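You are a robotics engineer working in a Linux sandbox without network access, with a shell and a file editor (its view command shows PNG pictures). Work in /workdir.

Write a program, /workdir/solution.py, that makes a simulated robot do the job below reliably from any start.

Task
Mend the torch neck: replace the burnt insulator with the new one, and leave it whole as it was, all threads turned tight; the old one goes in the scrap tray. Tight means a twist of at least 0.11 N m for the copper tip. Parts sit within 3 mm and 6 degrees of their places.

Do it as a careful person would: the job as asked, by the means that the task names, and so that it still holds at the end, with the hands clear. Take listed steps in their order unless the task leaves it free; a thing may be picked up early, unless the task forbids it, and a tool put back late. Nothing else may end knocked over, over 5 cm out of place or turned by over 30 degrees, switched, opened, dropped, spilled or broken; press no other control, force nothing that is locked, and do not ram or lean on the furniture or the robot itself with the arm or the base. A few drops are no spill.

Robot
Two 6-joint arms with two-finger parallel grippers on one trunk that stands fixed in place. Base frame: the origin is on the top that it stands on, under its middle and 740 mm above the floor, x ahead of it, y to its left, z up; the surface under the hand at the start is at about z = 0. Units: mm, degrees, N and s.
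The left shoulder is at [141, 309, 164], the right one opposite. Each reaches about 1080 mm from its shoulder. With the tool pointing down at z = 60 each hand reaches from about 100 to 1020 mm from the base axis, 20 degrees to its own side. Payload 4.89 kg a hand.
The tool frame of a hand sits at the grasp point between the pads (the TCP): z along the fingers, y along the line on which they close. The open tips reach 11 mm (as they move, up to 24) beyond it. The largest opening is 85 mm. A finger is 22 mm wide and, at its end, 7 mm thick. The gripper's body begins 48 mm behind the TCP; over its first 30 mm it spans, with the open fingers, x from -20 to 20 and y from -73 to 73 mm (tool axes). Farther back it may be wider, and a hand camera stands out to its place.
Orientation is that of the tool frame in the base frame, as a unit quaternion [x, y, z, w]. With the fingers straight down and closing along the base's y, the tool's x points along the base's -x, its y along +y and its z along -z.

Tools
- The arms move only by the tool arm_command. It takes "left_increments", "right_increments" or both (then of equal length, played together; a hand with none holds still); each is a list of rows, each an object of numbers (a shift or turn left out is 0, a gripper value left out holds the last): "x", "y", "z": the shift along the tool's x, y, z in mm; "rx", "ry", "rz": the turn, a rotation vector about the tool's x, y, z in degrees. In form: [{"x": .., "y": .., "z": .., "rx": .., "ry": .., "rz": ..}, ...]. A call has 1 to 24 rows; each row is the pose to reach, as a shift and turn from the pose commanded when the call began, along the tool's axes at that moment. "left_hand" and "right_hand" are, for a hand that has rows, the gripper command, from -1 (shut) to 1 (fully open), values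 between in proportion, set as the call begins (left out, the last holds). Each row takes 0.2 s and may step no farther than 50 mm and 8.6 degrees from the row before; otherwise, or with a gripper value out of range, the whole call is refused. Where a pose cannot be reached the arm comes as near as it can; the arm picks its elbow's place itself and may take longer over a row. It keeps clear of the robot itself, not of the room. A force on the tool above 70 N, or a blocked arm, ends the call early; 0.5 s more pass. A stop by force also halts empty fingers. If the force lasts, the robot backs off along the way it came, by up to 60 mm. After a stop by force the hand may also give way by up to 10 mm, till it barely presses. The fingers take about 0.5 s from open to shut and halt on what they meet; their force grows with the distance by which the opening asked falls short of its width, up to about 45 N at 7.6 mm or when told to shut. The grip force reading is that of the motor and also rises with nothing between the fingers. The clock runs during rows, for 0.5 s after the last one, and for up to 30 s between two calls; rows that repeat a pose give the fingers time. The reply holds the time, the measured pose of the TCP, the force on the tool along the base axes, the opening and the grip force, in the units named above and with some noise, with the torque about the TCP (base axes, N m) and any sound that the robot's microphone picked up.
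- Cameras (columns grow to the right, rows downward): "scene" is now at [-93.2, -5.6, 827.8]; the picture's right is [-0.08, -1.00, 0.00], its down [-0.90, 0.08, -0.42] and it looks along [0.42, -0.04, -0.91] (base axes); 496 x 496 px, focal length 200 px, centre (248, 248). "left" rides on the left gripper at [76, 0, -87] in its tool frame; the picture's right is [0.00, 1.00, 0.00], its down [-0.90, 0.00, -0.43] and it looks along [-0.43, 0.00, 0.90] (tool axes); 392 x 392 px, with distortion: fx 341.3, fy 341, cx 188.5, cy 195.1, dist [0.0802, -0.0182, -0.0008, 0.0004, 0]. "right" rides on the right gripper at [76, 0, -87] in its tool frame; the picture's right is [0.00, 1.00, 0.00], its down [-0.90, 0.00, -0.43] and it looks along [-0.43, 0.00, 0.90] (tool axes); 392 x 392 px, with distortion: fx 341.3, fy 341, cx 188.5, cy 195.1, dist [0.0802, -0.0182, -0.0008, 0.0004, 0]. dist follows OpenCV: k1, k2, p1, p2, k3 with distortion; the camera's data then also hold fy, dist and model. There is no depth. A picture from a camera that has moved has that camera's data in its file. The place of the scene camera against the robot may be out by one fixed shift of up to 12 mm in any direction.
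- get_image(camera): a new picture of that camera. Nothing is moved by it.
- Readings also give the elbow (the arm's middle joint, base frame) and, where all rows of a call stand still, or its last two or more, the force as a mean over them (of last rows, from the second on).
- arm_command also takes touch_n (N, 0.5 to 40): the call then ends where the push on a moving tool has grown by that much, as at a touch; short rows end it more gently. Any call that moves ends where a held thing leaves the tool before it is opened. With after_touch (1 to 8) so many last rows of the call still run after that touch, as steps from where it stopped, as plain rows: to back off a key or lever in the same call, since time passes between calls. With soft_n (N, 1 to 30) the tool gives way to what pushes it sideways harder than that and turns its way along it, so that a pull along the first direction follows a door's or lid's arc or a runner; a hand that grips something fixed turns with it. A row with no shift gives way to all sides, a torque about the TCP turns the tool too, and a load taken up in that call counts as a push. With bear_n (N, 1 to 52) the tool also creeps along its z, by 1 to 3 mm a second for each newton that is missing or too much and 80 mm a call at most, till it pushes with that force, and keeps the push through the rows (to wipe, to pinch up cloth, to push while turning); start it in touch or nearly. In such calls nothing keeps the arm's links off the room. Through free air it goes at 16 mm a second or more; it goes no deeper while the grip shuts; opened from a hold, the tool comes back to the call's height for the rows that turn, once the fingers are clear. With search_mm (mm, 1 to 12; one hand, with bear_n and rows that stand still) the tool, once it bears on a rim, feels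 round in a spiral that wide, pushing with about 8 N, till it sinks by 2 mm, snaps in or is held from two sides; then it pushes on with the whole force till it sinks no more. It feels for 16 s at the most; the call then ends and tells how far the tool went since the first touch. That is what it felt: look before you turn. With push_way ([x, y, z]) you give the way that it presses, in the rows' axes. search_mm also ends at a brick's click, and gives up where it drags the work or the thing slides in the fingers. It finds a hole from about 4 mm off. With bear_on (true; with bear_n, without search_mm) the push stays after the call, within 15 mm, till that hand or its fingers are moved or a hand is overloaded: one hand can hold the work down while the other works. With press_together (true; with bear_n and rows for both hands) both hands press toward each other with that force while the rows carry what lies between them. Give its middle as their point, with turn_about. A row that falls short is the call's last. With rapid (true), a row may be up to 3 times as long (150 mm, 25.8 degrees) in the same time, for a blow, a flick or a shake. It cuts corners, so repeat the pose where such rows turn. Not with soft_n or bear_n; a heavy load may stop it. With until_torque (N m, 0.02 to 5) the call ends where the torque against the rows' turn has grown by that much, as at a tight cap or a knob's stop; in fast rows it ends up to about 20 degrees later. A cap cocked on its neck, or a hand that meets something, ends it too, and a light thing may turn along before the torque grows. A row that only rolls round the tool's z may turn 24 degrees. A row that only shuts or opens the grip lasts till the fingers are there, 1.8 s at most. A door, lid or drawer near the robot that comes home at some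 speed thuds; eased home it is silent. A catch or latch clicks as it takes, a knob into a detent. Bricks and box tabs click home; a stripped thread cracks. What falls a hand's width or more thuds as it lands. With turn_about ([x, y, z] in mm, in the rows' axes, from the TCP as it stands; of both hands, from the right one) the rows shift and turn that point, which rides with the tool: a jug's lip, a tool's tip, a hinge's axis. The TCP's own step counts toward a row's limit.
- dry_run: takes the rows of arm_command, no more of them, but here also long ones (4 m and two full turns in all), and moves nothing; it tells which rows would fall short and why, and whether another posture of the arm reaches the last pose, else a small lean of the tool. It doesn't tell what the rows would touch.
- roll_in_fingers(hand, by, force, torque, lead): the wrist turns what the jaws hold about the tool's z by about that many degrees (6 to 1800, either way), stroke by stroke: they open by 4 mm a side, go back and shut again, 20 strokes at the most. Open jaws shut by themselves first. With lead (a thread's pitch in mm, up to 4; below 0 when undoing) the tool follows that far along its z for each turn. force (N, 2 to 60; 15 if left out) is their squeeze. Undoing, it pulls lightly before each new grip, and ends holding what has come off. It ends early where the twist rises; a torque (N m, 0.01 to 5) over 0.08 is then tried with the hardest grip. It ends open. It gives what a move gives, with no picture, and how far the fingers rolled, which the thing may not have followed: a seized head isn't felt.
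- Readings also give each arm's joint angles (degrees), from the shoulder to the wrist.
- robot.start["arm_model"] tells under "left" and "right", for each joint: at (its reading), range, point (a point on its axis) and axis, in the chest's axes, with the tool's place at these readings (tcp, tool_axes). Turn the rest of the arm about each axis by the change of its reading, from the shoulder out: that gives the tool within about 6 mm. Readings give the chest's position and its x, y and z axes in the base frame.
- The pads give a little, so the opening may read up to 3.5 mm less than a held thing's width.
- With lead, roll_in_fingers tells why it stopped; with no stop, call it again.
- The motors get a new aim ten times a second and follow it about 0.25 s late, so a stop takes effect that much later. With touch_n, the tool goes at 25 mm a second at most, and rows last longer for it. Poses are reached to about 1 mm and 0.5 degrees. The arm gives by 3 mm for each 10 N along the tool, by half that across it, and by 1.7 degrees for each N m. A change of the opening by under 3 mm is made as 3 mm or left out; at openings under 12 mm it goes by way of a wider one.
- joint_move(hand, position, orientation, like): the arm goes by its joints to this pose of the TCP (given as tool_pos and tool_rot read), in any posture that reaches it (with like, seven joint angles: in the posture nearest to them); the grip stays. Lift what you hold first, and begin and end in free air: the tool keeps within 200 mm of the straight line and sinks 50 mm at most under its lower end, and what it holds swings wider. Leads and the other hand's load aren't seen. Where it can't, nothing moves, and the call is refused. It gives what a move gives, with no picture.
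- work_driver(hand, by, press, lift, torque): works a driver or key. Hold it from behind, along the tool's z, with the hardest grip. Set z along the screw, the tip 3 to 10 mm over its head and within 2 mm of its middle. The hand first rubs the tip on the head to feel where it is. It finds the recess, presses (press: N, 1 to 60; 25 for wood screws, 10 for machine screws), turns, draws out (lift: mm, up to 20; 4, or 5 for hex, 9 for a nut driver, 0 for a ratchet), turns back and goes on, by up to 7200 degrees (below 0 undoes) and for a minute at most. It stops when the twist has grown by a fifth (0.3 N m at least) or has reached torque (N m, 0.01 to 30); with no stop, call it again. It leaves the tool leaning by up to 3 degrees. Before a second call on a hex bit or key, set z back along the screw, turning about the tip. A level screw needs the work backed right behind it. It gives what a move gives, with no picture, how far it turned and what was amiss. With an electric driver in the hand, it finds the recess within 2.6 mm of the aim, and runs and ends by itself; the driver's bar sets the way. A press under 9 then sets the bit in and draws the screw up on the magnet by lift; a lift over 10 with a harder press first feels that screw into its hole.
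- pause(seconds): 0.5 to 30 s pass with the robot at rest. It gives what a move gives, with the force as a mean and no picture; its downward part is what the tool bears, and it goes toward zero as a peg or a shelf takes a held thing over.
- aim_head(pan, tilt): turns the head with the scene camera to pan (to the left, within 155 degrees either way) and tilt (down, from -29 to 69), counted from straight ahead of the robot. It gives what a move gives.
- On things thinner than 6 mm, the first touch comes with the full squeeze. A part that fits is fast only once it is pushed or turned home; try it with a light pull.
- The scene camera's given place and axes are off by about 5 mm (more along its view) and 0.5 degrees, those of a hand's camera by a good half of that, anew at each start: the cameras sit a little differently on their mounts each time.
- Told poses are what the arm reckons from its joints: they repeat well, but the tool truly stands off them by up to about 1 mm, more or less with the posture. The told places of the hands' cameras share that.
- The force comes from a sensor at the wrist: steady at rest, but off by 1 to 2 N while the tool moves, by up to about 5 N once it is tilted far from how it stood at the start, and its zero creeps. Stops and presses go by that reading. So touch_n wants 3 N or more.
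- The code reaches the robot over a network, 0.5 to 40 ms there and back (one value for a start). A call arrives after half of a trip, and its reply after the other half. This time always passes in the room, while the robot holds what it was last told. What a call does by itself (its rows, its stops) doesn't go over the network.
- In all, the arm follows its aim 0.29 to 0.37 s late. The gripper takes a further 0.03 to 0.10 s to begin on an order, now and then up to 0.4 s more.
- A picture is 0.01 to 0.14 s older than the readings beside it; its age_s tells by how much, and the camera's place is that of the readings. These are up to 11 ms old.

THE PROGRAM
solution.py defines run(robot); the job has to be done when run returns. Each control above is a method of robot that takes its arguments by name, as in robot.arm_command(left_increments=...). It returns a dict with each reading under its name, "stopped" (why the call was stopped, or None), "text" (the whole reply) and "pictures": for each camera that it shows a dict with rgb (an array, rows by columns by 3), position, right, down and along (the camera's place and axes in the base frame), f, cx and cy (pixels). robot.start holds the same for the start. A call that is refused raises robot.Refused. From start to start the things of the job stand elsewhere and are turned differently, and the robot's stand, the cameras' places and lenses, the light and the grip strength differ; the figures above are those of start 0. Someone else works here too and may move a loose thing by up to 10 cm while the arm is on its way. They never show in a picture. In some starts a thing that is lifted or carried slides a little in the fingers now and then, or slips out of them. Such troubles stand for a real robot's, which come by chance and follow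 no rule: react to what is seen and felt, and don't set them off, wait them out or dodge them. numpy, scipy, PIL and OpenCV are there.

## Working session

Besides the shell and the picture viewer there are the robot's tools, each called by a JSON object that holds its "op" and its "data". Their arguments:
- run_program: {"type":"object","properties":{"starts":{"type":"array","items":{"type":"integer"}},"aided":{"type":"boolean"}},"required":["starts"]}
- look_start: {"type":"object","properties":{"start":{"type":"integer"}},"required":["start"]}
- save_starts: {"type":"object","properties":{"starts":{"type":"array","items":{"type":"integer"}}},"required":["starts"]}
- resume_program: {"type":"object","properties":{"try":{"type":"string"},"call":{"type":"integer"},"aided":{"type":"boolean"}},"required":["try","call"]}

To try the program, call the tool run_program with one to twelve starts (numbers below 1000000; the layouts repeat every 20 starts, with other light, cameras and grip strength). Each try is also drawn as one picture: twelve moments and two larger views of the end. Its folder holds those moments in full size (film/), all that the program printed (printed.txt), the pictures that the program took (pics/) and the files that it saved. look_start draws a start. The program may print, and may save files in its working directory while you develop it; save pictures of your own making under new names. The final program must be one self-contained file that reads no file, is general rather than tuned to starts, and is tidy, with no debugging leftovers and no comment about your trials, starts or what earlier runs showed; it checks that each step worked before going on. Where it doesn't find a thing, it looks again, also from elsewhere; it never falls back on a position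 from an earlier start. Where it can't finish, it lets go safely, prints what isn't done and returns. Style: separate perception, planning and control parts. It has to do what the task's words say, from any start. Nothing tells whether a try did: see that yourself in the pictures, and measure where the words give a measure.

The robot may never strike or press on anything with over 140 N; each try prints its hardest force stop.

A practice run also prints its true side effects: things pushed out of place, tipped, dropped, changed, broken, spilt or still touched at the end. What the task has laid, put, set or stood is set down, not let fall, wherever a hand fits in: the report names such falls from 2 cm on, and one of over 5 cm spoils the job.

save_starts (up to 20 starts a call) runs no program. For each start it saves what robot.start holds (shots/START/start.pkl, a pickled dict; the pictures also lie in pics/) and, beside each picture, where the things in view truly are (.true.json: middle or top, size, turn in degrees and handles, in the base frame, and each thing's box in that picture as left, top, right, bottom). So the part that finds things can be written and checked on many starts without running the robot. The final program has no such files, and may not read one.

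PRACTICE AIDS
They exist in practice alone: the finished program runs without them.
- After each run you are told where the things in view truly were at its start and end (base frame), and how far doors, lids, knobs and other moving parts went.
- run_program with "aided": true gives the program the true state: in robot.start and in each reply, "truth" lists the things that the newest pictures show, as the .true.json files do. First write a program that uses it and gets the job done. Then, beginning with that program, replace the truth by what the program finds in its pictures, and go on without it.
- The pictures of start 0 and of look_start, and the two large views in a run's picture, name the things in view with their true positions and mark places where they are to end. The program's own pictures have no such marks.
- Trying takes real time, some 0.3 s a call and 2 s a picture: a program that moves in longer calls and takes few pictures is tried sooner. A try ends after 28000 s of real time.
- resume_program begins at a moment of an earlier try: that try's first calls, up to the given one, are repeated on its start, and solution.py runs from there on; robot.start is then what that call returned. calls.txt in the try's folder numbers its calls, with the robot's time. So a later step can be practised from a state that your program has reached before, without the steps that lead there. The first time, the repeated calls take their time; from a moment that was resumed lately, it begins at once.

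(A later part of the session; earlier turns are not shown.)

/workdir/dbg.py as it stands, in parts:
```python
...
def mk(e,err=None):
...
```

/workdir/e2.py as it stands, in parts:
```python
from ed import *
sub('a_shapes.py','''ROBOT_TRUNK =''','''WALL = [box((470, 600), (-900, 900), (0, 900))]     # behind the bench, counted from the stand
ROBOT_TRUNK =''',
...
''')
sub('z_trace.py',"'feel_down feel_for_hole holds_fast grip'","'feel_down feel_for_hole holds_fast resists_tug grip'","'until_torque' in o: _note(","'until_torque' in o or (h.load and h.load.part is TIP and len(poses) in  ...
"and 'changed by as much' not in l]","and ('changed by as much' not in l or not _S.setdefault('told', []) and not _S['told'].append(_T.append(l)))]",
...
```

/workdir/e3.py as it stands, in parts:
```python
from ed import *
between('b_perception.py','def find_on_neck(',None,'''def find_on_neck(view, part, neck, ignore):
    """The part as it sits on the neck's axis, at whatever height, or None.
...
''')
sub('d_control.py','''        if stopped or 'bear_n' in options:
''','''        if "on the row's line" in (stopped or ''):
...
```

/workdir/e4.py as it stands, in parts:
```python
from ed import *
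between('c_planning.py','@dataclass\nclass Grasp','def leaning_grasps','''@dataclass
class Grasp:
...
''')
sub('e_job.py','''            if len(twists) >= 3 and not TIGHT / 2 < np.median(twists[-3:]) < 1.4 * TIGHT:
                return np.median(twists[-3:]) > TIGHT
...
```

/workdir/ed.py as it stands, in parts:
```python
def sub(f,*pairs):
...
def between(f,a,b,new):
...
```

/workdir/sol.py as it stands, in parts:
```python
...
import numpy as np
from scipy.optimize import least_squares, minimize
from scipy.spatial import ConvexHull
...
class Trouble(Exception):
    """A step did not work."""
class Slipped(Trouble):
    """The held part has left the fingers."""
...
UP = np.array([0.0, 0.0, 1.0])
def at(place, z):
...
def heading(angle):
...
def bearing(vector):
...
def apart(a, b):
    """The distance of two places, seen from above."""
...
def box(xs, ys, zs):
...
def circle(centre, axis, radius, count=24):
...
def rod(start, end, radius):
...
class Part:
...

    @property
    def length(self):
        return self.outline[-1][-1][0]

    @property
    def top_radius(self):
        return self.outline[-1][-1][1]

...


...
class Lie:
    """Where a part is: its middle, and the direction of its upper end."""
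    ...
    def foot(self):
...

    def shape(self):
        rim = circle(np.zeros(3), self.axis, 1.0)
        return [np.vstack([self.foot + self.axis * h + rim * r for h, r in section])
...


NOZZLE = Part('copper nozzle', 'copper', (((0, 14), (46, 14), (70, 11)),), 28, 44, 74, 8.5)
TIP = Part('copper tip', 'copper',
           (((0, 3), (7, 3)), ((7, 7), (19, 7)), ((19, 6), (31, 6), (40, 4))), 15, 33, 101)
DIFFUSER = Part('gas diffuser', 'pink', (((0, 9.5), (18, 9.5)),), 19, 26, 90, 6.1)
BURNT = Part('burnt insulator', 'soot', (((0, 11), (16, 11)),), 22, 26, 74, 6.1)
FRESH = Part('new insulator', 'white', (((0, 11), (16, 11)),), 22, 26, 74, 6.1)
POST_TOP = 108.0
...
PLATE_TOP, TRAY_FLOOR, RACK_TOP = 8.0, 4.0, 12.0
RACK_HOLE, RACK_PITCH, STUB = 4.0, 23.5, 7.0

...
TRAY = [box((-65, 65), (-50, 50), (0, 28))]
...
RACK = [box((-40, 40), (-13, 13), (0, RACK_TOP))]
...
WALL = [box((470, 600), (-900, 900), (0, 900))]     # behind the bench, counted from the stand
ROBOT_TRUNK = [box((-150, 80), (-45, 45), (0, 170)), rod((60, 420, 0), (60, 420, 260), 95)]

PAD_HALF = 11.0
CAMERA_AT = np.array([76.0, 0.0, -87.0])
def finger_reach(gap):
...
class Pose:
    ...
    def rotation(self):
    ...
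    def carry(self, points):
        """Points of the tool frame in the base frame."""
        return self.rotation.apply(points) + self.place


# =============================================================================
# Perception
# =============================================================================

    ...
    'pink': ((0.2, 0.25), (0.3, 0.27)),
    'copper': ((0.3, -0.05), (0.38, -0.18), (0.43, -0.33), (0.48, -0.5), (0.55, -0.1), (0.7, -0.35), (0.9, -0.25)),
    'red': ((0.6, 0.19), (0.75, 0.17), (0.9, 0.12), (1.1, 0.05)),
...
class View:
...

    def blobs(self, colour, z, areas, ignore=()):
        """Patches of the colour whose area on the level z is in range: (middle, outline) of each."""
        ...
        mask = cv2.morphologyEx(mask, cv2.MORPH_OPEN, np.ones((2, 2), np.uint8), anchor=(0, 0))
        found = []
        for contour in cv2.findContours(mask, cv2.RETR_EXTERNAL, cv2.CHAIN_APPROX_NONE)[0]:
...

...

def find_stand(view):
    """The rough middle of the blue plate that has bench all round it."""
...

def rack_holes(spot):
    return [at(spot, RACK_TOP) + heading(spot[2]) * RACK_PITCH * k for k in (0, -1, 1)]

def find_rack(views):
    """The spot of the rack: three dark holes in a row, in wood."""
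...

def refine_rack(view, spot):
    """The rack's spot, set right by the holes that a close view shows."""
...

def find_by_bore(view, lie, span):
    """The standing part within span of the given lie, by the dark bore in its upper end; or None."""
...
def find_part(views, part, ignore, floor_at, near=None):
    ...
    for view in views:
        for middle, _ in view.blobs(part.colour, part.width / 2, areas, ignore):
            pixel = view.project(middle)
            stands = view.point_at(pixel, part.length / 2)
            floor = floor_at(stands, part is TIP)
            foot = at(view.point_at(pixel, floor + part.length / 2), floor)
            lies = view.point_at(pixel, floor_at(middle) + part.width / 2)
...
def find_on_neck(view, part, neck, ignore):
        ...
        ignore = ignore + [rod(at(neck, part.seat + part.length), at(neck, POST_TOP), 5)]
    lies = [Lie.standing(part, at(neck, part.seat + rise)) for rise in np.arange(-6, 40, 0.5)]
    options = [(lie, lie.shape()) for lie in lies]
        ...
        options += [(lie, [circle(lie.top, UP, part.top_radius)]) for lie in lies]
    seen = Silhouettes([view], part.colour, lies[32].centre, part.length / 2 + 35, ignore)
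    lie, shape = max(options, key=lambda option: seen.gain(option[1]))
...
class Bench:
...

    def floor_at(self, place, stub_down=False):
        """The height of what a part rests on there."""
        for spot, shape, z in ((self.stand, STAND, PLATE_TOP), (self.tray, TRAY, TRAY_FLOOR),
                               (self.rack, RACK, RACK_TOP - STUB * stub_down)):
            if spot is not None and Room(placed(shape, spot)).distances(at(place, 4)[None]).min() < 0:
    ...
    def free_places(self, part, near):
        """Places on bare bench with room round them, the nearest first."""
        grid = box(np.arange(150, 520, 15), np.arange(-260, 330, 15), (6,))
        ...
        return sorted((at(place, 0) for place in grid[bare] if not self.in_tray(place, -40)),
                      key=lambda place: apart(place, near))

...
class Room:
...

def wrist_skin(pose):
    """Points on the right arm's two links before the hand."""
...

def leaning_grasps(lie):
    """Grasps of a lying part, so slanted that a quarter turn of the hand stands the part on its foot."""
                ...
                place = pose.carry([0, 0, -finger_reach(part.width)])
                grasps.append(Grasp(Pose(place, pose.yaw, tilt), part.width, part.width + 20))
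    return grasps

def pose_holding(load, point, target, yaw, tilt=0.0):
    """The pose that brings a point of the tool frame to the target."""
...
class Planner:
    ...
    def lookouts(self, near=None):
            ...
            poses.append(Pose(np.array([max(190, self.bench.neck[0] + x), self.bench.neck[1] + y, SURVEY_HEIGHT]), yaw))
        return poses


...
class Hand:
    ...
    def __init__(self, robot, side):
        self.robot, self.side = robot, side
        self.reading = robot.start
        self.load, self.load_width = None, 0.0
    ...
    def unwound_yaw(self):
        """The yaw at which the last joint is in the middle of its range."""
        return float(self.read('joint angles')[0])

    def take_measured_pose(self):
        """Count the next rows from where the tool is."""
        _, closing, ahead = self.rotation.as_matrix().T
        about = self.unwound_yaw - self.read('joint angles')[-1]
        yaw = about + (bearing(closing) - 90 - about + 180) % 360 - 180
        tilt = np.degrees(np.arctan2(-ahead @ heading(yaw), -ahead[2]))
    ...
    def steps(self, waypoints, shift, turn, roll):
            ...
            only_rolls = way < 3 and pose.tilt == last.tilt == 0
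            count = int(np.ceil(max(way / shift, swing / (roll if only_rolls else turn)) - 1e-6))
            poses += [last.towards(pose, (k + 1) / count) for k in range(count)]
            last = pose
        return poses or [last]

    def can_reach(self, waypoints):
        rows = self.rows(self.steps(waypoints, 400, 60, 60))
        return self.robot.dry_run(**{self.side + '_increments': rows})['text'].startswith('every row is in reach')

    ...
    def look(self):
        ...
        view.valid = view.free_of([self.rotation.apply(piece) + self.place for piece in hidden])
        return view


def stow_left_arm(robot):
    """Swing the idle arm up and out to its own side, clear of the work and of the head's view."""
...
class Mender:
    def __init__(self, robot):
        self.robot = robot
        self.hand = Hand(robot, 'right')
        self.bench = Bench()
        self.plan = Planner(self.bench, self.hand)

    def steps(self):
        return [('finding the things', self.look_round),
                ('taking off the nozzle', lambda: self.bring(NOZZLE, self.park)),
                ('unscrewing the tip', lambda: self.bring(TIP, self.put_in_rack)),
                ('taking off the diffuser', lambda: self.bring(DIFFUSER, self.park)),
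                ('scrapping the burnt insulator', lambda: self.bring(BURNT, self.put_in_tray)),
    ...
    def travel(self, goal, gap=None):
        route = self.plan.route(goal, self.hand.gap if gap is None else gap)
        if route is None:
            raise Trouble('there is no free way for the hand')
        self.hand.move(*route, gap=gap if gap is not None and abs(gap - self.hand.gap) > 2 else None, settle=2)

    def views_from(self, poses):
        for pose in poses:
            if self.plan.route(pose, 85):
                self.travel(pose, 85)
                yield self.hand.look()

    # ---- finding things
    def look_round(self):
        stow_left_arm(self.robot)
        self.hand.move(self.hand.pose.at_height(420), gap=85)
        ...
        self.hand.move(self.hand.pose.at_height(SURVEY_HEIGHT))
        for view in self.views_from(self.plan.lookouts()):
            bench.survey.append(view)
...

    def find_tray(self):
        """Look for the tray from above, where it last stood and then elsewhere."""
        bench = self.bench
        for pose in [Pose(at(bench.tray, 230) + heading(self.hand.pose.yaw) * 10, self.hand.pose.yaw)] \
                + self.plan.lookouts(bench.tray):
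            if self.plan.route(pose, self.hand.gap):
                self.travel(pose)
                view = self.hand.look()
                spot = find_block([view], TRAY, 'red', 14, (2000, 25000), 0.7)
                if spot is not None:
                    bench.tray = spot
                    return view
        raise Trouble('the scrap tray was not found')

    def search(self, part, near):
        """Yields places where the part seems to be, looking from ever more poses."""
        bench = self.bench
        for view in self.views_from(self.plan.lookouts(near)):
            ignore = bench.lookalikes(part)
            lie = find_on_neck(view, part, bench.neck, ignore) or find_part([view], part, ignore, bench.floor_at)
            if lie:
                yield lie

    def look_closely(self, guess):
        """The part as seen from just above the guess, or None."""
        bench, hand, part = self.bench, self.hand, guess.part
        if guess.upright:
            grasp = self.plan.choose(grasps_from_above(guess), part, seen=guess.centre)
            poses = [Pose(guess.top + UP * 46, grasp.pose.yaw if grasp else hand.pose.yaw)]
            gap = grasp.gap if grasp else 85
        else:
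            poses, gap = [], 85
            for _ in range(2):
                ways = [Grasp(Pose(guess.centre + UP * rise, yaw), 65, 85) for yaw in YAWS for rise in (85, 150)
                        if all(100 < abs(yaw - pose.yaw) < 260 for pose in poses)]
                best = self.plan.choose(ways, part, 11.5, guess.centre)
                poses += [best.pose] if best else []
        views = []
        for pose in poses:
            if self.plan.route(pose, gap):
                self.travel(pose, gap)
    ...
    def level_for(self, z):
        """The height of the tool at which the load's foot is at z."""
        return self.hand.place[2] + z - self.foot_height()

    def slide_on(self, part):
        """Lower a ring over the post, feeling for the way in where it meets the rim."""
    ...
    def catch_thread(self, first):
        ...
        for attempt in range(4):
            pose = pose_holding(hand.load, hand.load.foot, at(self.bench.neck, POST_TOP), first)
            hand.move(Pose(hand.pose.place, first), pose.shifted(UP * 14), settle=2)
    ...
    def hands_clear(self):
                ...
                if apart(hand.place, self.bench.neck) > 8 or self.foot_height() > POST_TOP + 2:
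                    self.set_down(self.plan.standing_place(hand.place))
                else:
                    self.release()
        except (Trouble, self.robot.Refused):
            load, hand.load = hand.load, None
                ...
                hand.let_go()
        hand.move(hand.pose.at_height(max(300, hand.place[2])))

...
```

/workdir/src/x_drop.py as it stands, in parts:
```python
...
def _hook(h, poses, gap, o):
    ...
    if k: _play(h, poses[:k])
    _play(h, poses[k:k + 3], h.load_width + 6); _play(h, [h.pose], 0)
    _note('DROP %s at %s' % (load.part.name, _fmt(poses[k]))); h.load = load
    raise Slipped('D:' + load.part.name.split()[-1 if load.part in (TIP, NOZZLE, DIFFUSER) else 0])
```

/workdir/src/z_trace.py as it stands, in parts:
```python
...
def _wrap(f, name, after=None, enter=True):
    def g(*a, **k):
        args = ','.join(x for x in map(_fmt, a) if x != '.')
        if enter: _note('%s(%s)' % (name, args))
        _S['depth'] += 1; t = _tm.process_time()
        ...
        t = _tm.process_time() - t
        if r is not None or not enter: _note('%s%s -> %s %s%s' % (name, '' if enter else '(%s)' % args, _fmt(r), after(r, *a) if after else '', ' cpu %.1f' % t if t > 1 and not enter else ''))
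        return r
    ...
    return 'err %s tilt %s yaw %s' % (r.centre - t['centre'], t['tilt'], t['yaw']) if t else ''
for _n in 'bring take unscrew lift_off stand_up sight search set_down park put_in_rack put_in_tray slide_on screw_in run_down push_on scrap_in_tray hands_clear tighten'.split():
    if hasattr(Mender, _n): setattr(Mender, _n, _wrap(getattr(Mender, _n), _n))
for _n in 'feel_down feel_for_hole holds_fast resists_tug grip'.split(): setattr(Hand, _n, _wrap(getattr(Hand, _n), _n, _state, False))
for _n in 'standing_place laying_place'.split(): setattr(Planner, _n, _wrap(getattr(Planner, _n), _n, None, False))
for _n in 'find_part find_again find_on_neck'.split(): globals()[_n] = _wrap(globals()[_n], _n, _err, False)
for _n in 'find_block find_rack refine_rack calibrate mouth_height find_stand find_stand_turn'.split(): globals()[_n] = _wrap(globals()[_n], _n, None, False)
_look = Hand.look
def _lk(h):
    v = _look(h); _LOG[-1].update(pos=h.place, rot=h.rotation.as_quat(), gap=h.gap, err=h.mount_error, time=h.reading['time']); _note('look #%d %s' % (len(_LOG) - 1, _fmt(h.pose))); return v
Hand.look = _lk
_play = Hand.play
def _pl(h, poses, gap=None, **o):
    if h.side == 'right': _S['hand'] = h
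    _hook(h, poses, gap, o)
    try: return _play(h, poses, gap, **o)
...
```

```bash
cd /workdir; cat > e5.py <<'EOF'
from ed import *
sub('a_shapes.py','from scipy.optimize','from scipy.ndimage import maximum_filter1d\nfrom scipy.optimize',
'''ROBOT_TRUNK = [box((-150, 80), (-45, 45), (0, 170)), rod((60, 420, 0), (60, 420, 260), 95)]
''','''ARM_BASE = {'left': np.array([60.0, 420.0, 0.0]), 'right': np.array([60.0, -420.0, 0.0])}
ROBOT_TRUNK = [box((-150, 80), (-45, 45), (0, 170))] + [rod(base, base + 260 * UP, 95) for base in ARM_BASE.values()]
''','RACK_HOLE, RACK_PITCH, STUB = 4.0, 23.5, 7.0','RACK_PITCH = 23.5',
'''    def shape(self):
        rim''','''    @property
    def height(self):
        return float(np.ptp(np.vstack(self.shape())[:, 2]))

    def shape(self):
        rim''',
'''        return self.rotation.apply(points) + self.place
''','''        return self.rotation.apply(points) + self.place

    def holding(self, load):
        """A lie of the tool frame in the base frame."""
        return Lie(load.part, self.carry(load.centre), self.rotation.apply(load.axis))
''')
sub('b_perception.py',"(0.7, -0.35), (0.9, -0.25)),","(0.7, -0.35), (0.9, -0.25),\n               (0.38, 0.04)),")
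between('b_perception.py','    def blobs(','        found = []','''    def blobs(self, colour, z, areas, ignore=(), thinnest=0.0):
        """Patches of the colour whose area on the level z is in range: (middle, outline) of each."""
        mask = np.uint8((self.likeness(colour) > 0.5) & self.free_of(ignore))
        size = max(2, int(thinnest / self.mm_per_pixel(self.point_at(self.middle, z))))
        if size > 2:
            cv2.drawContours(mask, cv2.findContours(mask, cv2.RETR_EXTERNAL, cv2.CHAIN_APPROX_NONE)[0], -1, 1, -1)
        mask = cv2.morphologyEx(mask, cv2.MORPH_OPEN, np.ones((size, size), np.uint8))
''')
between('b_perception.py','def rack_holes','def find_rack','')
between('b_perception.py','def refine_rack','def find_by_bore','')
sub('b_perception.py','''        for middle, _ in view.blobs(part.colour, part.width / 2, areas, ignore):
''','''        for middle, _ in view.blobs(part.colour, part.width / 2, areas, ignore, 0.4 * part.width):
''','''            floor = floor_at(stands, part is TIP)
''','''            floor = floor_at(stands)
''','''for rise in np.arange(-6, 40, 0.5)]''','''for rise in np.arange(0, 40, 0.5)]''','lies[32].centre','lies[20].centre')
sub('c_planning.py','''    def floor_at(self, place, stub_down=False):''','''    def floor_at(self, place):''',
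'''(self.rack, RACK, RACK_TOP - STUB * stub_down)):''','''(self.rack, RACK, RACK_TOP)):''',
'''        """Places on bare bench with room round them, the nearest first."""''','''        """Places on bare bench with room round them; near ones well within the right arm's reach first."""''',
'''key=lambda place: apart(place, near))''','''key=lambda place: apart(place, near) + 0.8 * max(0, place[1] - 150))''')
between('c_planning.py','def wrist_skin','def leaning_grasps','''def wrist_skin(pose, base):
    """Points on the arm's two links before the hand."""
    wrist = pose.carry([0, 0, -242.0])
    out = at(wrist - base, 0)
    side = heading(bearing(out) - np.sign(base[1]) * np.degrees(np.arccos(min(1, 127 / np.linalg.norm(out)))))
    back = np.cross(side, pose.rotation.apply(UP)) * -np.sign(base[1])
    joint = wrist + 100 * back / np.linalg.norm(back)
    ball = np.vstack([circle(np.zeros(3), axis, 60, 8) for axis in np.eye(3)])
    return np.vstack([ball + joint + side * offset for offset in (20, -60, -140)])


@dataclass
class Grasp:
    """A pose for gripping or letting go, come at from rise above it with the fingers gap apart."""
    pose: Pose
    width: float
    gap: float
    rise: float = 0.0
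    cost: float = 0.0

    @property
    def above(self):
        return self.pose.shifted(UP * self.rise)


def grasp_of(lie, pose, width, spare, cost=0.0):
    return Grasp(pose, width, min(85, width + spare), lie.centre[2] + lie.height / 2 + 38 - pose.place[2], cost)


def grasps_from_above(lie):
    """Grasps with the fingers straight down; the narrow and the off-centre ones are for tight spots."""
    part = lie.part
    if lie.upright:
        ways = [(lie.foot + UP * part.hold, yaw, part.width) for yaw in YAWS]
    else:
        ways = [(lie.centre + UP * (finger_reach(width) - 5), bearing(lie.axis) + 90 * quarter, width)
                for quarter in range(-4, 5) for width in [part.length if quarter % 2 else part.width]]
    return [grasp_of(lie, Pose(place + heading(yaw) * shift, yaw), width, spare, cost)
            for place, yaw, width in ways if -130 < yaw < 215
            for spare, shift, cost in ((20, 0, 0), (9, 0, 70), (9, -7, 350), (9, 7, 350))]


''')
sub('c_planning.py','grasps.append(Grasp(Pose(place, pose.yaw, tilt), part.width, part.width + 20))','grasps.append(grasp_of(lie, Pose(place, pose.yaw, tilt), part.width, 20))')
between('c_planning.py','def pose_holding',None,'''def pose_resting(load, place, yaw, tilt=0.0):
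    """The pose at which the load rests on the place."""
    lie = Pose(np.zeros(3), yaw, tilt).holding(load)
    return Pose(place + UP * lie.height / 2 - lie.centre, yaw, tilt)


class Planner:
    """Chooses poses and ways that keep a hand and its load clear of things."""

    def __init__(self, bench, hand):
        self.bench, self.hand = bench, hand

    def clearances(self, room, pose, gap, extra=np.zeros((0, 3))):
        """The hand's distance from each obstacle and its body's from the bench; and its lowest point's height."""
        local = hand_skin(round(gap))
        wrist = wrist_skin(pose, self.hand.base)
        points = np.vstack([pose.carry(np.vstack([extra, local])), wrist])
        body = np.vstack([pose.carry(local[local[:, 2] < -40]), wrist])
        return np.append(room.distances(points).min(axis=1), body[:, 2].min()), points[:, 2].min()

    def leg(self, room, start, goal, gap):
        """Waypoints from start to goal over the things between them, or None. A load is carried low."""
        load = self.hand.load
        extra = skin(load.shape()) if load else np.zeros((0, 3))
        count = int(max(apart(start.place, goal.place) / 15, abs(goal.yaw - start.yaw) / 15,
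                        abs(goal.tilt - start.tilt) / 10)) + 2
        poses = [start.towards(goal, share) for share in np.linspace(0, 1, count)]
        levels = np.arange((min if load else max)(start.place[2], goal.place[2]), 560, 12)

        def is_clear(pose):
            gaps, lowest = self.clearances(room, pose, gap, extra)
            return gaps.min() > 11.5 and lowest > (38 if load else 12)

        heights = [next((z for z in levels if is_clear(pose.at_height(z))), None) for pose in poses]
        if None in heights:
            return None
        heights = maximum_filter1d(heights, 3)
        heights[[0, -1]] = np.maximum(heights[[0, -1]], (start.place[2], goal.place[2]))
        steps = np.arange(count)
        heights = (heights - 36 * abs(steps - steps[:, None])).max(axis=1)
        corners = [0, 0, *np.flatnonzero(abs(np.diff(heights, 2)) > 0.1) + 1, -1, -1]
        return [poses[k].at_height(heights[k]) for k in corners] + [goal]

    def route(self, goal, gap, then=()):
        """Waypoints to the goal: straight, or else by way of a turn in open air; or None."""
        start, room, gap = self.hand.pose, self.bench.room(), max(gap, self.hand.gap)
        air = np.array([330.0, self.hand.base[1] / 4, 300.0])
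        for stations in ([start, goal], [start, Pose(air, start.yaw, start.tilt), Pose(air, goal.yaw, goal.tilt), goal]):
            legs = [self.leg(room, a, b, gap) for a, b in zip(stations, stations[1:])]
            if all(legs) and self.hand.can_reach([*chain(*legs), *then]):
                return list(chain(*legs))
        return None

    def choose(self, grasps, part, least=-1.5, seen=None):
        """The reachable grasp with the most room round it and the least turning, or None.

        With seen, the camera should also have a free line of sight to that point.
        """
        room, rated = self.bench.room(part), []
        for grasp in grasps:
            gaps = np.min([self.clearances(room, grasp.pose.shifted(UP * rise), grasp.gap)[0]
                           for rise in (0, 30)], axis=0)
            if gaps.min() > least:
                cost = grasp.cost + (np.maximum(0, 15 - gaps) ** 2).sum()
                cost += 0.2 * abs(grasp.pose.yaw - self.hand.pose.yaw)
                if seen is not None:
                    sight = np.linspace(seen, grasp.pose.carry(CAMERA_AT), 30)[3:]
                    cost += 30 * max(0, 12 - room.distances(sight).min())
                rated.append((cost, len(rated), grasp))
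        out_of_reach = set()
        for _, _, grasp in sorted(rated):
            way = grasp.pose.yaw, grasp.pose.tilt, round(grasp.pose.place[2] / 30)
            if way not in out_of_reach and self.route(grasp.above, grasp.gap, [grasp.pose]):
                return grasp
            out_of_reach.add(way)
        return None

    def placing(self, place, tilt=0.0, least=-1.5, yaws=YAWS, rise=14):
        """The best way to rest the load on the place, or None."""
        load, width = self.hand.load, self.hand.load_width
        return self.choose([Grasp(pose_resting(load, place, yaw, tilt), width, min(85, width + 20), rise)
                            for yaw in yaws], load.part, least)

    def free_placing(self, near, tilt=0.0):
        """The best way to rest the load on a free place of the bench."""
        for place in self.bench.free_places(self.hand.load.part, near)[:300:4]:
            way = self.placing(place, tilt, 10, YAWS[1::2])
            if way:
                return way
        raise Trouble('there is no free place on the bench')

    def roomy_placing(self, near):
        """A way to lay the load down where a leaning hand can take it."""
        load = self.hand.load
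        for place in self.bench.free_places(load.part, near)[:400:8]:
            for yaw in sorted(YAWS[1::2], key=lambda yaw: abs(yaw - self.hand.pose.yaw)):
                there = pose_resting(load, place, yaw).holding(load)
                way = self.choose(leaning_grasps(there), load.part, 14) and self.placing(place, 0.0, 10, [yaw])
                if way:
                    return way
        raise Trouble('there is no room to stand the %s up' % load.part.name)

    def lookouts(self, near=None):
        """Poses from which to search: round the given place first, then over this hand's part of the bench."""
        poses = [] if near is None else [Pose(at(near, 250), yaw) for yaw in (0, 180)]
        if self.hand.side == 'left':
            over = [(330, 450, 0), (330, 450, 180), (300, 600, 90), (330, 450, -90), (420, 600, 0), (250, 640, 180)]
        else:
            over = [(max(190, self.bench.neck[0] + x), self.bench.neck[1] + y, yaw) for x, y, yaw in (
                (0, -170, 0), (0, 130, 0), (170, -60, 0), (170, -260, 0), (0, 0, 180), (60, 160, 90),
                (60, -160, -90), (200, 150, 0), (40, -60, 90), (40, 60, -90), (0, -200, 180), (0, 160, 180))]
        return poses + [Pose(np.array([x, y, SURVEY_HEIGHT]), yaw) for x, y, yaw in over]
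''')
sub('d_control.py','''        self.robot, self.side = robot, side
''','''        self.robot, self.side, self.base = robot, side, ARM_BASE[side]
''','''        """The yaw at which the last joint is in the middle of its range."""
        return float(self.read('joint angles')[0])
''','''        """The yaw at which the last joint is in the middle of its range."""
        return float(self.read('joint angles')[0]) * self.handedness

    @property
    def handedness(self):
        """The arms are mirror images of each other."""
        return 1 if self.side == 'right' else -1
''',"""self.unwound_yaw - self.read('joint angles')[-1]""","""self.unwound_yaw - self.read('joint angles')[-1] * self.handedness""",
'''            count = int(np.ceil(max(way / shift, swing / (roll if only_rolls else turn)) - 1e-6))
''','''            count = max(1, int(np.ceil(max(way / shift, swing / (roll if only_rolls else turn)) - 1e-6)))
''','''        return poses or [last]
''','''        return poses
''','''        rows = self.rows(self.steps(waypoints, 400, 60, 60))
''','''        poses = self.steps(waypoints, 400, 60, 60)
        rows = self.rows([poses[k] for k in np.unique(np.linspace(0, len(poses) - 1, 24).round().astype(int))])
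''')
between('d_control.py','def stow_left_arm',None,'''    def stow(self):
        """Swing the arm up and out to its own side, clear of the work and of the head's view."""
        start, out = self.pose, at(self.pose.place - self.base, 0)
        self.move(*(Pose(self.base + heading(np.interp(share, (0, 1), (bearing(out), -100 * self.handedness)))
                         * np.interp(share, (0, 0.3), (np.linalg.norm(out), 460))
                         + UP * np.interp(share, (0, 0.2), (start.place[2], 540)),
                         np.interp(share, (0, 1), (start.yaw, -60 * self.handedness)))
                    for share in np.linspace(0.2, 1, 5)), shift=49.0)
''')
sub('d_control.py','''        return view


    def stow''','''        return view

    def stow''')
sub('e_job.py','''        self.robot = robot
        self.hand = Hand(robot, 'right')
        self.bench = Bench()
        self.plan = Planner(self.bench, self.hand)
''','''        self.robot = robot
        self.left, self.right = Hand(robot, 'left'), Hand(robot, 'right')
        self.hand = self.right
        self.bench = Bench()
        self.lost_at = None

    @property
    def plan(self):
        return Planner(self.bench, self.hand)
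''','self.bring(TIP, self.put_in_rack)','self.bring(TIP, self.park)',
'''        route = self.plan.route(goal, self.hand.gap if gap is None else gap)
        if route is None:
            raise Trouble('there is no free way for the hand')
        self.hand.move(*route, gap=gap if gap is not None and abs(gap - self.hand.gap) > 2 else None, settle=2)

    def views_from(self, poses):
        for pose in poses:
            if self.plan.route(pose, 85):
                self.travel(pose, 85)
                yield self.hand.look()
''','''        """Go to the goal, with the fingers gap apart or as they are; whether there was a way."""
        hand = self.hand
        if gap is not None and abs(gap - hand.gap) < 2:
            gap = None
        route = self.plan.route(goal, gap or hand.gap)
        if route:
            hand.move(*route, gap=gap, settle=2, shift=26.0 if hand.load else 45.0)
        return route is not None

    def go_above(self, grasp, gap=None):
        if grasp is None or not self.travel(grasp.above, gap):
            raise Trouble('there is no free way for the hand')

    def views_from(self, poses, gap=None):
        return (self.hand.look() for pose in poses if self.travel(pose, gap))
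''','stow_left_arm(self.robot)','self.left.stow()','self.views_from(self.plan.lookouts()):','self.views_from(self.plan.lookouts(), 85):')
between('e_job.py','    def find_tray(',None,'''    def find_tray(self):
        """Look for the tray from above, where it last stood and then elsewhere; returns the view that shows it."""
        bench = self.bench
        for view in self.views_from([Pose(at(bench.tray, 220), self.hand.pose.yaw)] + self.plan.lookouts(bench.tray)):
            spot = find_block([view], TRAY, 'red', 14, (2000, 25000), 0.7)
            if spot is not None:
                bench.tray = spot
                return view
        raise Trouble('the scrap tray was not found')

    def search(self, part, near):
        """Yields places where the part seems to be, looking from ever more poses."""
        bench = self.bench
        for view in self.views_from(self.plan.lookouts(near), 85):
            ignore = bench.lookalikes(part)
            lie = find_on_neck(view, part, bench.neck, ignore) or find_part([view], part, ignore, bench.floor_at)
            if lie:
                yield lie

    def look_closely(self, guess):
        """The part as seen from just above the guess, or None."""
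        bench, part = self.bench, guess.part
        if guess.upright:
            grasp = self.plan.choose(grasps_from_above(guess), part, seen=guess.centre)
            poses = [Pose(guess.top + UP * 46, (grasp or self.hand).pose.yaw)]
            views = list(self.views_from(poses, grasp.gap if grasp else 85))
        else:
            poses, views = [], []
            for _ in range(2):
                ways = [Grasp(Pose(guess.centre + UP * rise, yaw), 65, 85) for yaw in YAWS for rise in (85, 150)
                        if all(100 < abs(yaw - pose.yaw) < 260 for pose in poses)]
                best = self.plan.choose(ways, part, 11.5, guess.centre)
                if best:
                    poses.append(best.pose)
                    views += self.views_from([best.pose], 85)
        if not views:
            return None
        if bench.on_neck(guess):
            return find_on_neck(views[0], part, bench.neck, bench.lookalikes(part))
        return find_by_bore(views[0], guess, 10) or \\
            find_part(views, part, bench.lookalikes(part), bench.floor_at, (guess.centre, 130))

    def sight(self, part):
        """Find a part for certain: where it was left, or wherever it has got to."""
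        last = self.bench.lies.pop(part, None)
        for guess in chain([last] if last else [], self.search(part, last.centre if last else self.lost_at)):
            for _ in range(3):
                found = self.look_closely(guess)
                if found is None:
                    break
                if apart(found.centre, guess.centre) < 10 and found.upright == guess.upright:
                    self.bench.lies[part] = found
                    return found
                guess = found
        raise Trouble('the %s was not found' % part.name)

    # ---- taking parts

    def bring(self, part, deliver):
        """Take the part and deliver it; what slips out or does not stay is taken again."""
        setbacks = 0
        for _ in range(8):
            try:
                self.fetch(part)
                if deliver(part):
                    return
            except Slipped as slip:
                self.note_loss(part, slip)
            except Trouble as trouble:
                setbacks += 1
                if setbacks == 3:
                    raise
                print('Trying again, since %s.' % trouble)
                self.hands_clear()
                if part not in self.bench.lies or self.bench.lies[part].centre[1] > 250:
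                    self.retrieve_with_left(part)
        raise Trouble('the %s did not get to its place' % part.name)

    def note_loss(self, part, slip):
        print('Looking for it, since %s.' % slip)
        self.hand.load, self.lost_at = None, self.hand.place
        self.bench.lies.pop(part, None)
        self.hand.move(self.hand.pose.shifted(UP * 40), settle=5)

    def retrieve_with_left(self, part):
        """Let the left hand bring back a part that has rolled beyond the right one's reach."""
        if not self.travel(Pose(np.array([300.0, -280.0, 400.0]))):
            return
        self.hand = self.left
        try:
            self.fetch(part)
            self.park(part)
        except Slipped as slip:
            self.note_loss(part, slip)
        except Trouble as trouble:
            print('The left hand gives up: %s.' % trouble)
        self.hands_clear()
        self.left.stow()
        self.hand = self.right

    def fetch(self, part):
        """Ends with the part in the hand: upright, unless it is scrap."""
        bench, missed = self.bench, None
        for attempt in range(8):
            lie = bench.lies.get(part)
            if attempt or lie is None or not bench.on_neck(lie):
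                lie = self.sight(part)
            if bench.on_neck(lie):
                if self.unscrew(lie) if part is TIP else self.lift_off(lie):
                    return
            elif lie.upright or part is BURNT:
                unmoved = missed is not None and apart(missed.centre, lie.centre) < 2
                grasp = self.plan.choose(grasps_from_above(lie), part, seen=lie.centre)
                if self.take(lie, grasp, look=lie.upright and not unmoved):
                    return
                missed = lie
            else:
                self.stand_up(lie)
        raise Trouble('the %s could not be picked up' % part.name)

    def take(self, lie, grasp, look=False):
        """Lower the open hand round a part and grip it; whether it is held. With look, see first that it has not moved."""
        bench, hand = self.bench, self.hand
        self.go_above(grasp, grasp and grasp.gap)
        if hand.feel_down(grasp.pose.place[2], 5):
            hand.move(hand.pose.shifted(UP))
        if hand.place[2] < grasp.pose.place[2] + 4:
            hand.centre_on(grasp.pose.place)
            now = find_again(hand.look(), lie, bench.lookalikes(lie.part)) if look else lie
            if now and apart(now.centre, lie.centre) < 3.5:
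                if hand.grip(lie, grasp.width):
                    del bench.lies[lie.part]
                    return True
                hand.set_gap(grasp.gap)
        hand.move(grasp.above)
        return False

    def lift_off(self, lie):
        """Draw the nozzle or a ring straight up off the neck."""
        if not self.take(lie, self.plan.choose(grasps_from_above(lie), lie.part)):
            return False
        top = max([POST_TOP] + [other.top[2] for other in self.bench.lies.values() if self.bench.on_neck(other)])
        self.hand.move(self.hand.pose.shifted(UP * 24), shift=6.0)
        self.hand.move(self.hand.pose.at_height(self.level_for(top + 12)), shift=26.0)
        return True

    def unscrew(self, lie):
        hand = self.hand
        self.go_above(Grasp(Pose(lie.top + UP * 38, hand.pose.yaw), TIP.width, hand.gap))
        first = hand.unwound_yaw - STROKE / 2
        if not self.take(lie, grasp_of(lie, Pose(lie.foot + UP * TIP.hold, first), TIP.width, 10)):
            return False
        place = hand.pose.place
        for _ in range(12):
            place = place + UP * STROKE_LEAD
            hand.move(Pose(place, first + STROKE), gap=0)
            if not hand.holds_fast():
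                hand.move(hand.pose.at_height(POST_TOP + 14 + TIP.hold))
                return True
            self.wind_back(Pose(place, first))
        raise Trouble('the tip does not come off its thread')

    def wind_back(self, pose):
        """Let go of the tip on its thread and turn the open hand back for the next stroke."""
        hand = self.hand
        load, hand.load = hand.load, None
        hand.move(Pose(pose.place, hand.pose.yaw), pose, gap=TIP.width + 9, settle=1)
        hand.load = load

    def stand_up(self, lie):
        """Stand a lying part on its foot, or first lay it where the hand has room for that."""
        part, hand = lie.part, self.hand
        level = abs(lie.axis[2]) < 0.12 and lie.centre[2] < part.width / 2 + 4
        flat = Lie(part, at(lie.centre, part.width / 2), heading(bearing(lie.axis)))
        grasp = self.plan.choose(leaning_grasps(flat), part, 5) if level else None
        if grasp:
            if self.take(flat, grasp):
                tilt = dict(LEANS)[grasp.pose.tilt]
                if Pose(np.zeros(3), 0, tilt).holding(hand.load).axis[2] < 0:
                    hand.load.axis = -hand.load.axis
                self.set_down(self.plan.free_placing(lie.centre, tilt))
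        elif self.take(lie, self.plan.choose(grasps_from_above(lie), part, seen=lie.centre)):
            self.set_down(self.plan.roomy_placing(lie.centre))

    # ---- putting parts down; each of these tells whether the part is seen where it belongs

    def hover(self, way):
        self.go_above(way)
        self.hand.centre_on(way.pose.place)

    def resting_lie(self, floor):
        """The load as it rests on the level floor."""
        lie = self.hand.load_lie()
        lie = Lie(lie.part, lie.centre, UP) if lie.upright else lie
        return Lie(lie.part, at(lie.centre, floor + lie.height / 2), lie.axis)

    def release(self, lie):
        """Open the fingers and rise till the camera sees the whole part."""
        self.hand.let_go()
        self.bench.lies[lie.part] = lie
        self.hand.move(self.hand.pose.at_height(lie.centre[2] + lie.height / 2 + 46), settle=2)

    def set_down(self, way):
        self.hover(way)
        self.hand.feel_down(way.pose.place[2] - 8)
        self.release(self.resting_lie(0.0))

    def park(self, part):
        self.set_down(self.plan.free_placing(self.bench.neck))
        return find_again(self.hand.look(), self.bench.lies[part], self.bench.lookalikes(part)) is not None

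    def put_in_tray(self, part):
        bench, hand = self.bench, self.hand
        for _ in range(4):
            way = self.plan.placing(at(bench.tray, TRAY_FLOOR), rise=40)
            self.go_above(way)
            hand.feel_down(way.pose.place[2] - 8)
            low = hand.place[2] < way.pose.place[2] + 12
            if low and colour_share(hand.look(), 'red', circle(at(hand.place, TRAY_FLOOR), UP, 24)) > 0.7:
                self.release(self.resting_lie(TRAY_FLOOR))
                return self.scrap_in_tray()
            hand.move(way.above)
            self.find_tray()
        raise Trouble('the scrap tray does not stay in its place')

    def scrap_in_tray(self):
        bench = self.bench
        view = self.find_tray()
        lie = find_part([view], BURNT, bench.lookalikes(BURNT), bench.floor_at, (bench.tray, 80))
        if lie:
            bench.lies[BURNT] = lie
        return lie is not None and bench.in_tray(lie.centre, 5)

    def check_tray(self):
        if not self.scrap_in_tray() and not self.bench.in_tray(self.sight(BURNT).centre, 5):
            self.bring(BURNT, self.put_in_tray)

    def over_neck(self, z):
        """Bring the upright load's foot over the neck's axis, a little above z."""
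        self.hover(self.plan.placing(at(self.bench.neck, z), least=-10))

    def foot_height(self):
        return self.hand.load_lie().foot[2]

    def level_for(self, z):
        """The height of the tool at which the load's foot is at z."""
        return self.hand.place[2] + z - self.foot_height()

'''+open('/workdir/src/e_job.py').read().split("        return self.hand.place[2] + z - self.foot_height()\n\n")[1])
sub('e_job.py','pose = pose_holding(hand.load, hand.load.foot, at(self.bench.neck, POST_TOP), first)','pose = pose_resting(hand.load, at(self.bench.neck, POST_TOP), first)',
'''                    self.set_down(self.plan.standing_place(hand.place))
                else:
                    self.release()
''','''                    self.set_down(self.plan.free_placing(hand.place, hand.pose.tilt))
                else:
                    self.release(hand.load_lie())
''','''        hand.move(hand.pose.at_height(max(300, hand.place[2])))''','''        high = hand.pose.at_height(max(320, hand.place[2]))
        hand.move(high, Pose(high.place, high.yaw))''')
sub('b_perception.py','''def find_stand(view):''','''def colour_share(view, colour, points):
    """The share of the points in sight at which the view shows the colour."""
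    seen = view.sample(view.valid, points)
    return float(view.sample(view.likeness(colour), points) @ seen / max(1, seen.sum()))


def find_stand(view):''')
sub('z_trace.py',"'standing_place laying_place'","'free_placing roomy_placing'"," refine_rack "," ","hands_clear tighten","hands_clear tighten retrieve_with_left",
"'find_part find_again find_on_neck'","'find_part find_again find_on_neck find_by_bore'",
"    if h.side == 'right': _S['hand'] = h\n","    _S['hand'] = h\n",
"if enter: _note('%s(%s)' % (name, args))","if enter and name != 'search': _note('%s(%s)' % (name, args))",
"        if r is not None or not enter: _note(","        if name == 'find_by_bore' and _S['depth'] and _S.get('in'): return r\n        if name != 'search' and (r is not None or not enter and name not in ('find_on_neck', 'find_by_bore')): _note(",
"_lk(h):\n    v = _look(h);","_lk(h):\n    v = _look(h); b = _S.get('bench'); _LOG[-1].update(bench=b and dict(neck=b.neck, stand=b.stand, tray=b.tray, rack=b.rack, leaflet=b.leaflet, lies={p.name: (l.centre, l.axis) for p, l in b.lies.items()}));",
"_look = Hand.look\n","_binit = Bench.__init__\ndef _bi(b): _binit(b); _S['bench'] = b\nBench.__init__ = _bi\n_look = Hand.look\n")
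sub('x_drop.py',"    _play(h, poses[k:k + 3], h.load_width + 6); _play(h, [h.pose], 0)\n","    _play(h, poses[k:k + 3], h.load_width + 6)\n","raise Slipped('D:' + load.part.name.split()[-1 if load.part in (TIP, NOZZLE, DIFFUSER) else 0])","_D.setdefault('n', []).append(load.part.name.split()[-1 if load.part in (TIP, NOZZLE, DIFFUSER) else 0]); raise Slipped('DROP')")
open('/workdir/src/x_drop.py','a').write('''_print = print
def print(*a):
    s = ' '.join(map(str, a))
    if s.startswith('real'): s += ' drops ' + ','.join(_D.get('n', []))
    if 'DROP' not in s and not s.startswith('Not done'): _print(s[:150]); _note('PRINT ' + s[:150])
''')
EOF
python3 e5.py; ./build.sh src/z_trace.py src/x_drop.py; python3 -m pyflakes sol.py 2>/dev/null | head
cat > ev.py <<'EOF'
"""offline find_part evaluation on logged looks"""
from dbg import *
import sys,re,os,collections
PARTS={p.name:p for p in (FRESH,DIFFUSER,BURNT,NOZZLE,TIP)}
def bench_of(e):
    b=Bench(); d=e['bench']
    for k in ('neck','stand','tray','rack','leaflet'): setattr(b,k,d[k])
    b.lies={PARTS[n]:Lie(PARTS[n],c,a) for n,(c,a) in d['lies'].items()}
    return b
EOF
cat > t8.py <<'EOF'
from ev import *
for run,P,idx,neck,tray in (('024_start20',BURNT,range(23,35),(155,145),(172,-90,168)),('024_start21',TIP,range(14,22),(205,45),(237,-216,91))):
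    l=load(run); b=Bench(); b.neck=np.array(neck,float); b.stand=np.append(b.neck,0); b.tray=np.array(tray,float)
    for i in idx:
        r=find_part([mk(l[i])],P,b.lookalikes(P),b.floor_at); print(run,i,r and (r.centre,r.upright))
EOF
python3 t8.py
```

```text
1526 sol.py
024_start20 23 None
024_start20 24 (array([236.12, -30.27,   8.  ]), np.True_)
024_start20 25 (array([732.12, 279.59,  11.  ]), np.False_)
024_start20 26 (array([744.62, 259.75,  11.  ]), np.False_)
024_start20 27 (array([235.6 , -29.93,   8.  ]), np.True_)
024_start20 28 (array([235.63, -30.25,   8.  ]), np.True_)
024_start20 29 (array([236.06, -30.05,   8.  ]), np.True_)
024_start20 30 (array([235.7 , -30.54,   8.  ]), np.True_)
024_start20 31 (array([235.96, -29.84,   8.  ]), np.True_)
024_start20 32 (array([235.73, -29.91,   8.  ]), np.True_)
024_start20 33 (array([235.62, -29.97,   8.  ]), np.True_)
024_start20 34 (array([235.76, -30.73,   8.  ]), np.True_)
024_start21 14 None
024_start21 15 None
024_start21 16 (array([718.31,  73.48,   7.5 ]), np.False_)
024_start21 17 None
024_start21 18 (array([720.44, -69.52,   7.5 ]), np.False_)
024_start21 19 None
024_start21 20 None
024_start21 21 (array([500.95, 216.07,  20.  ]), np.True_)
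```

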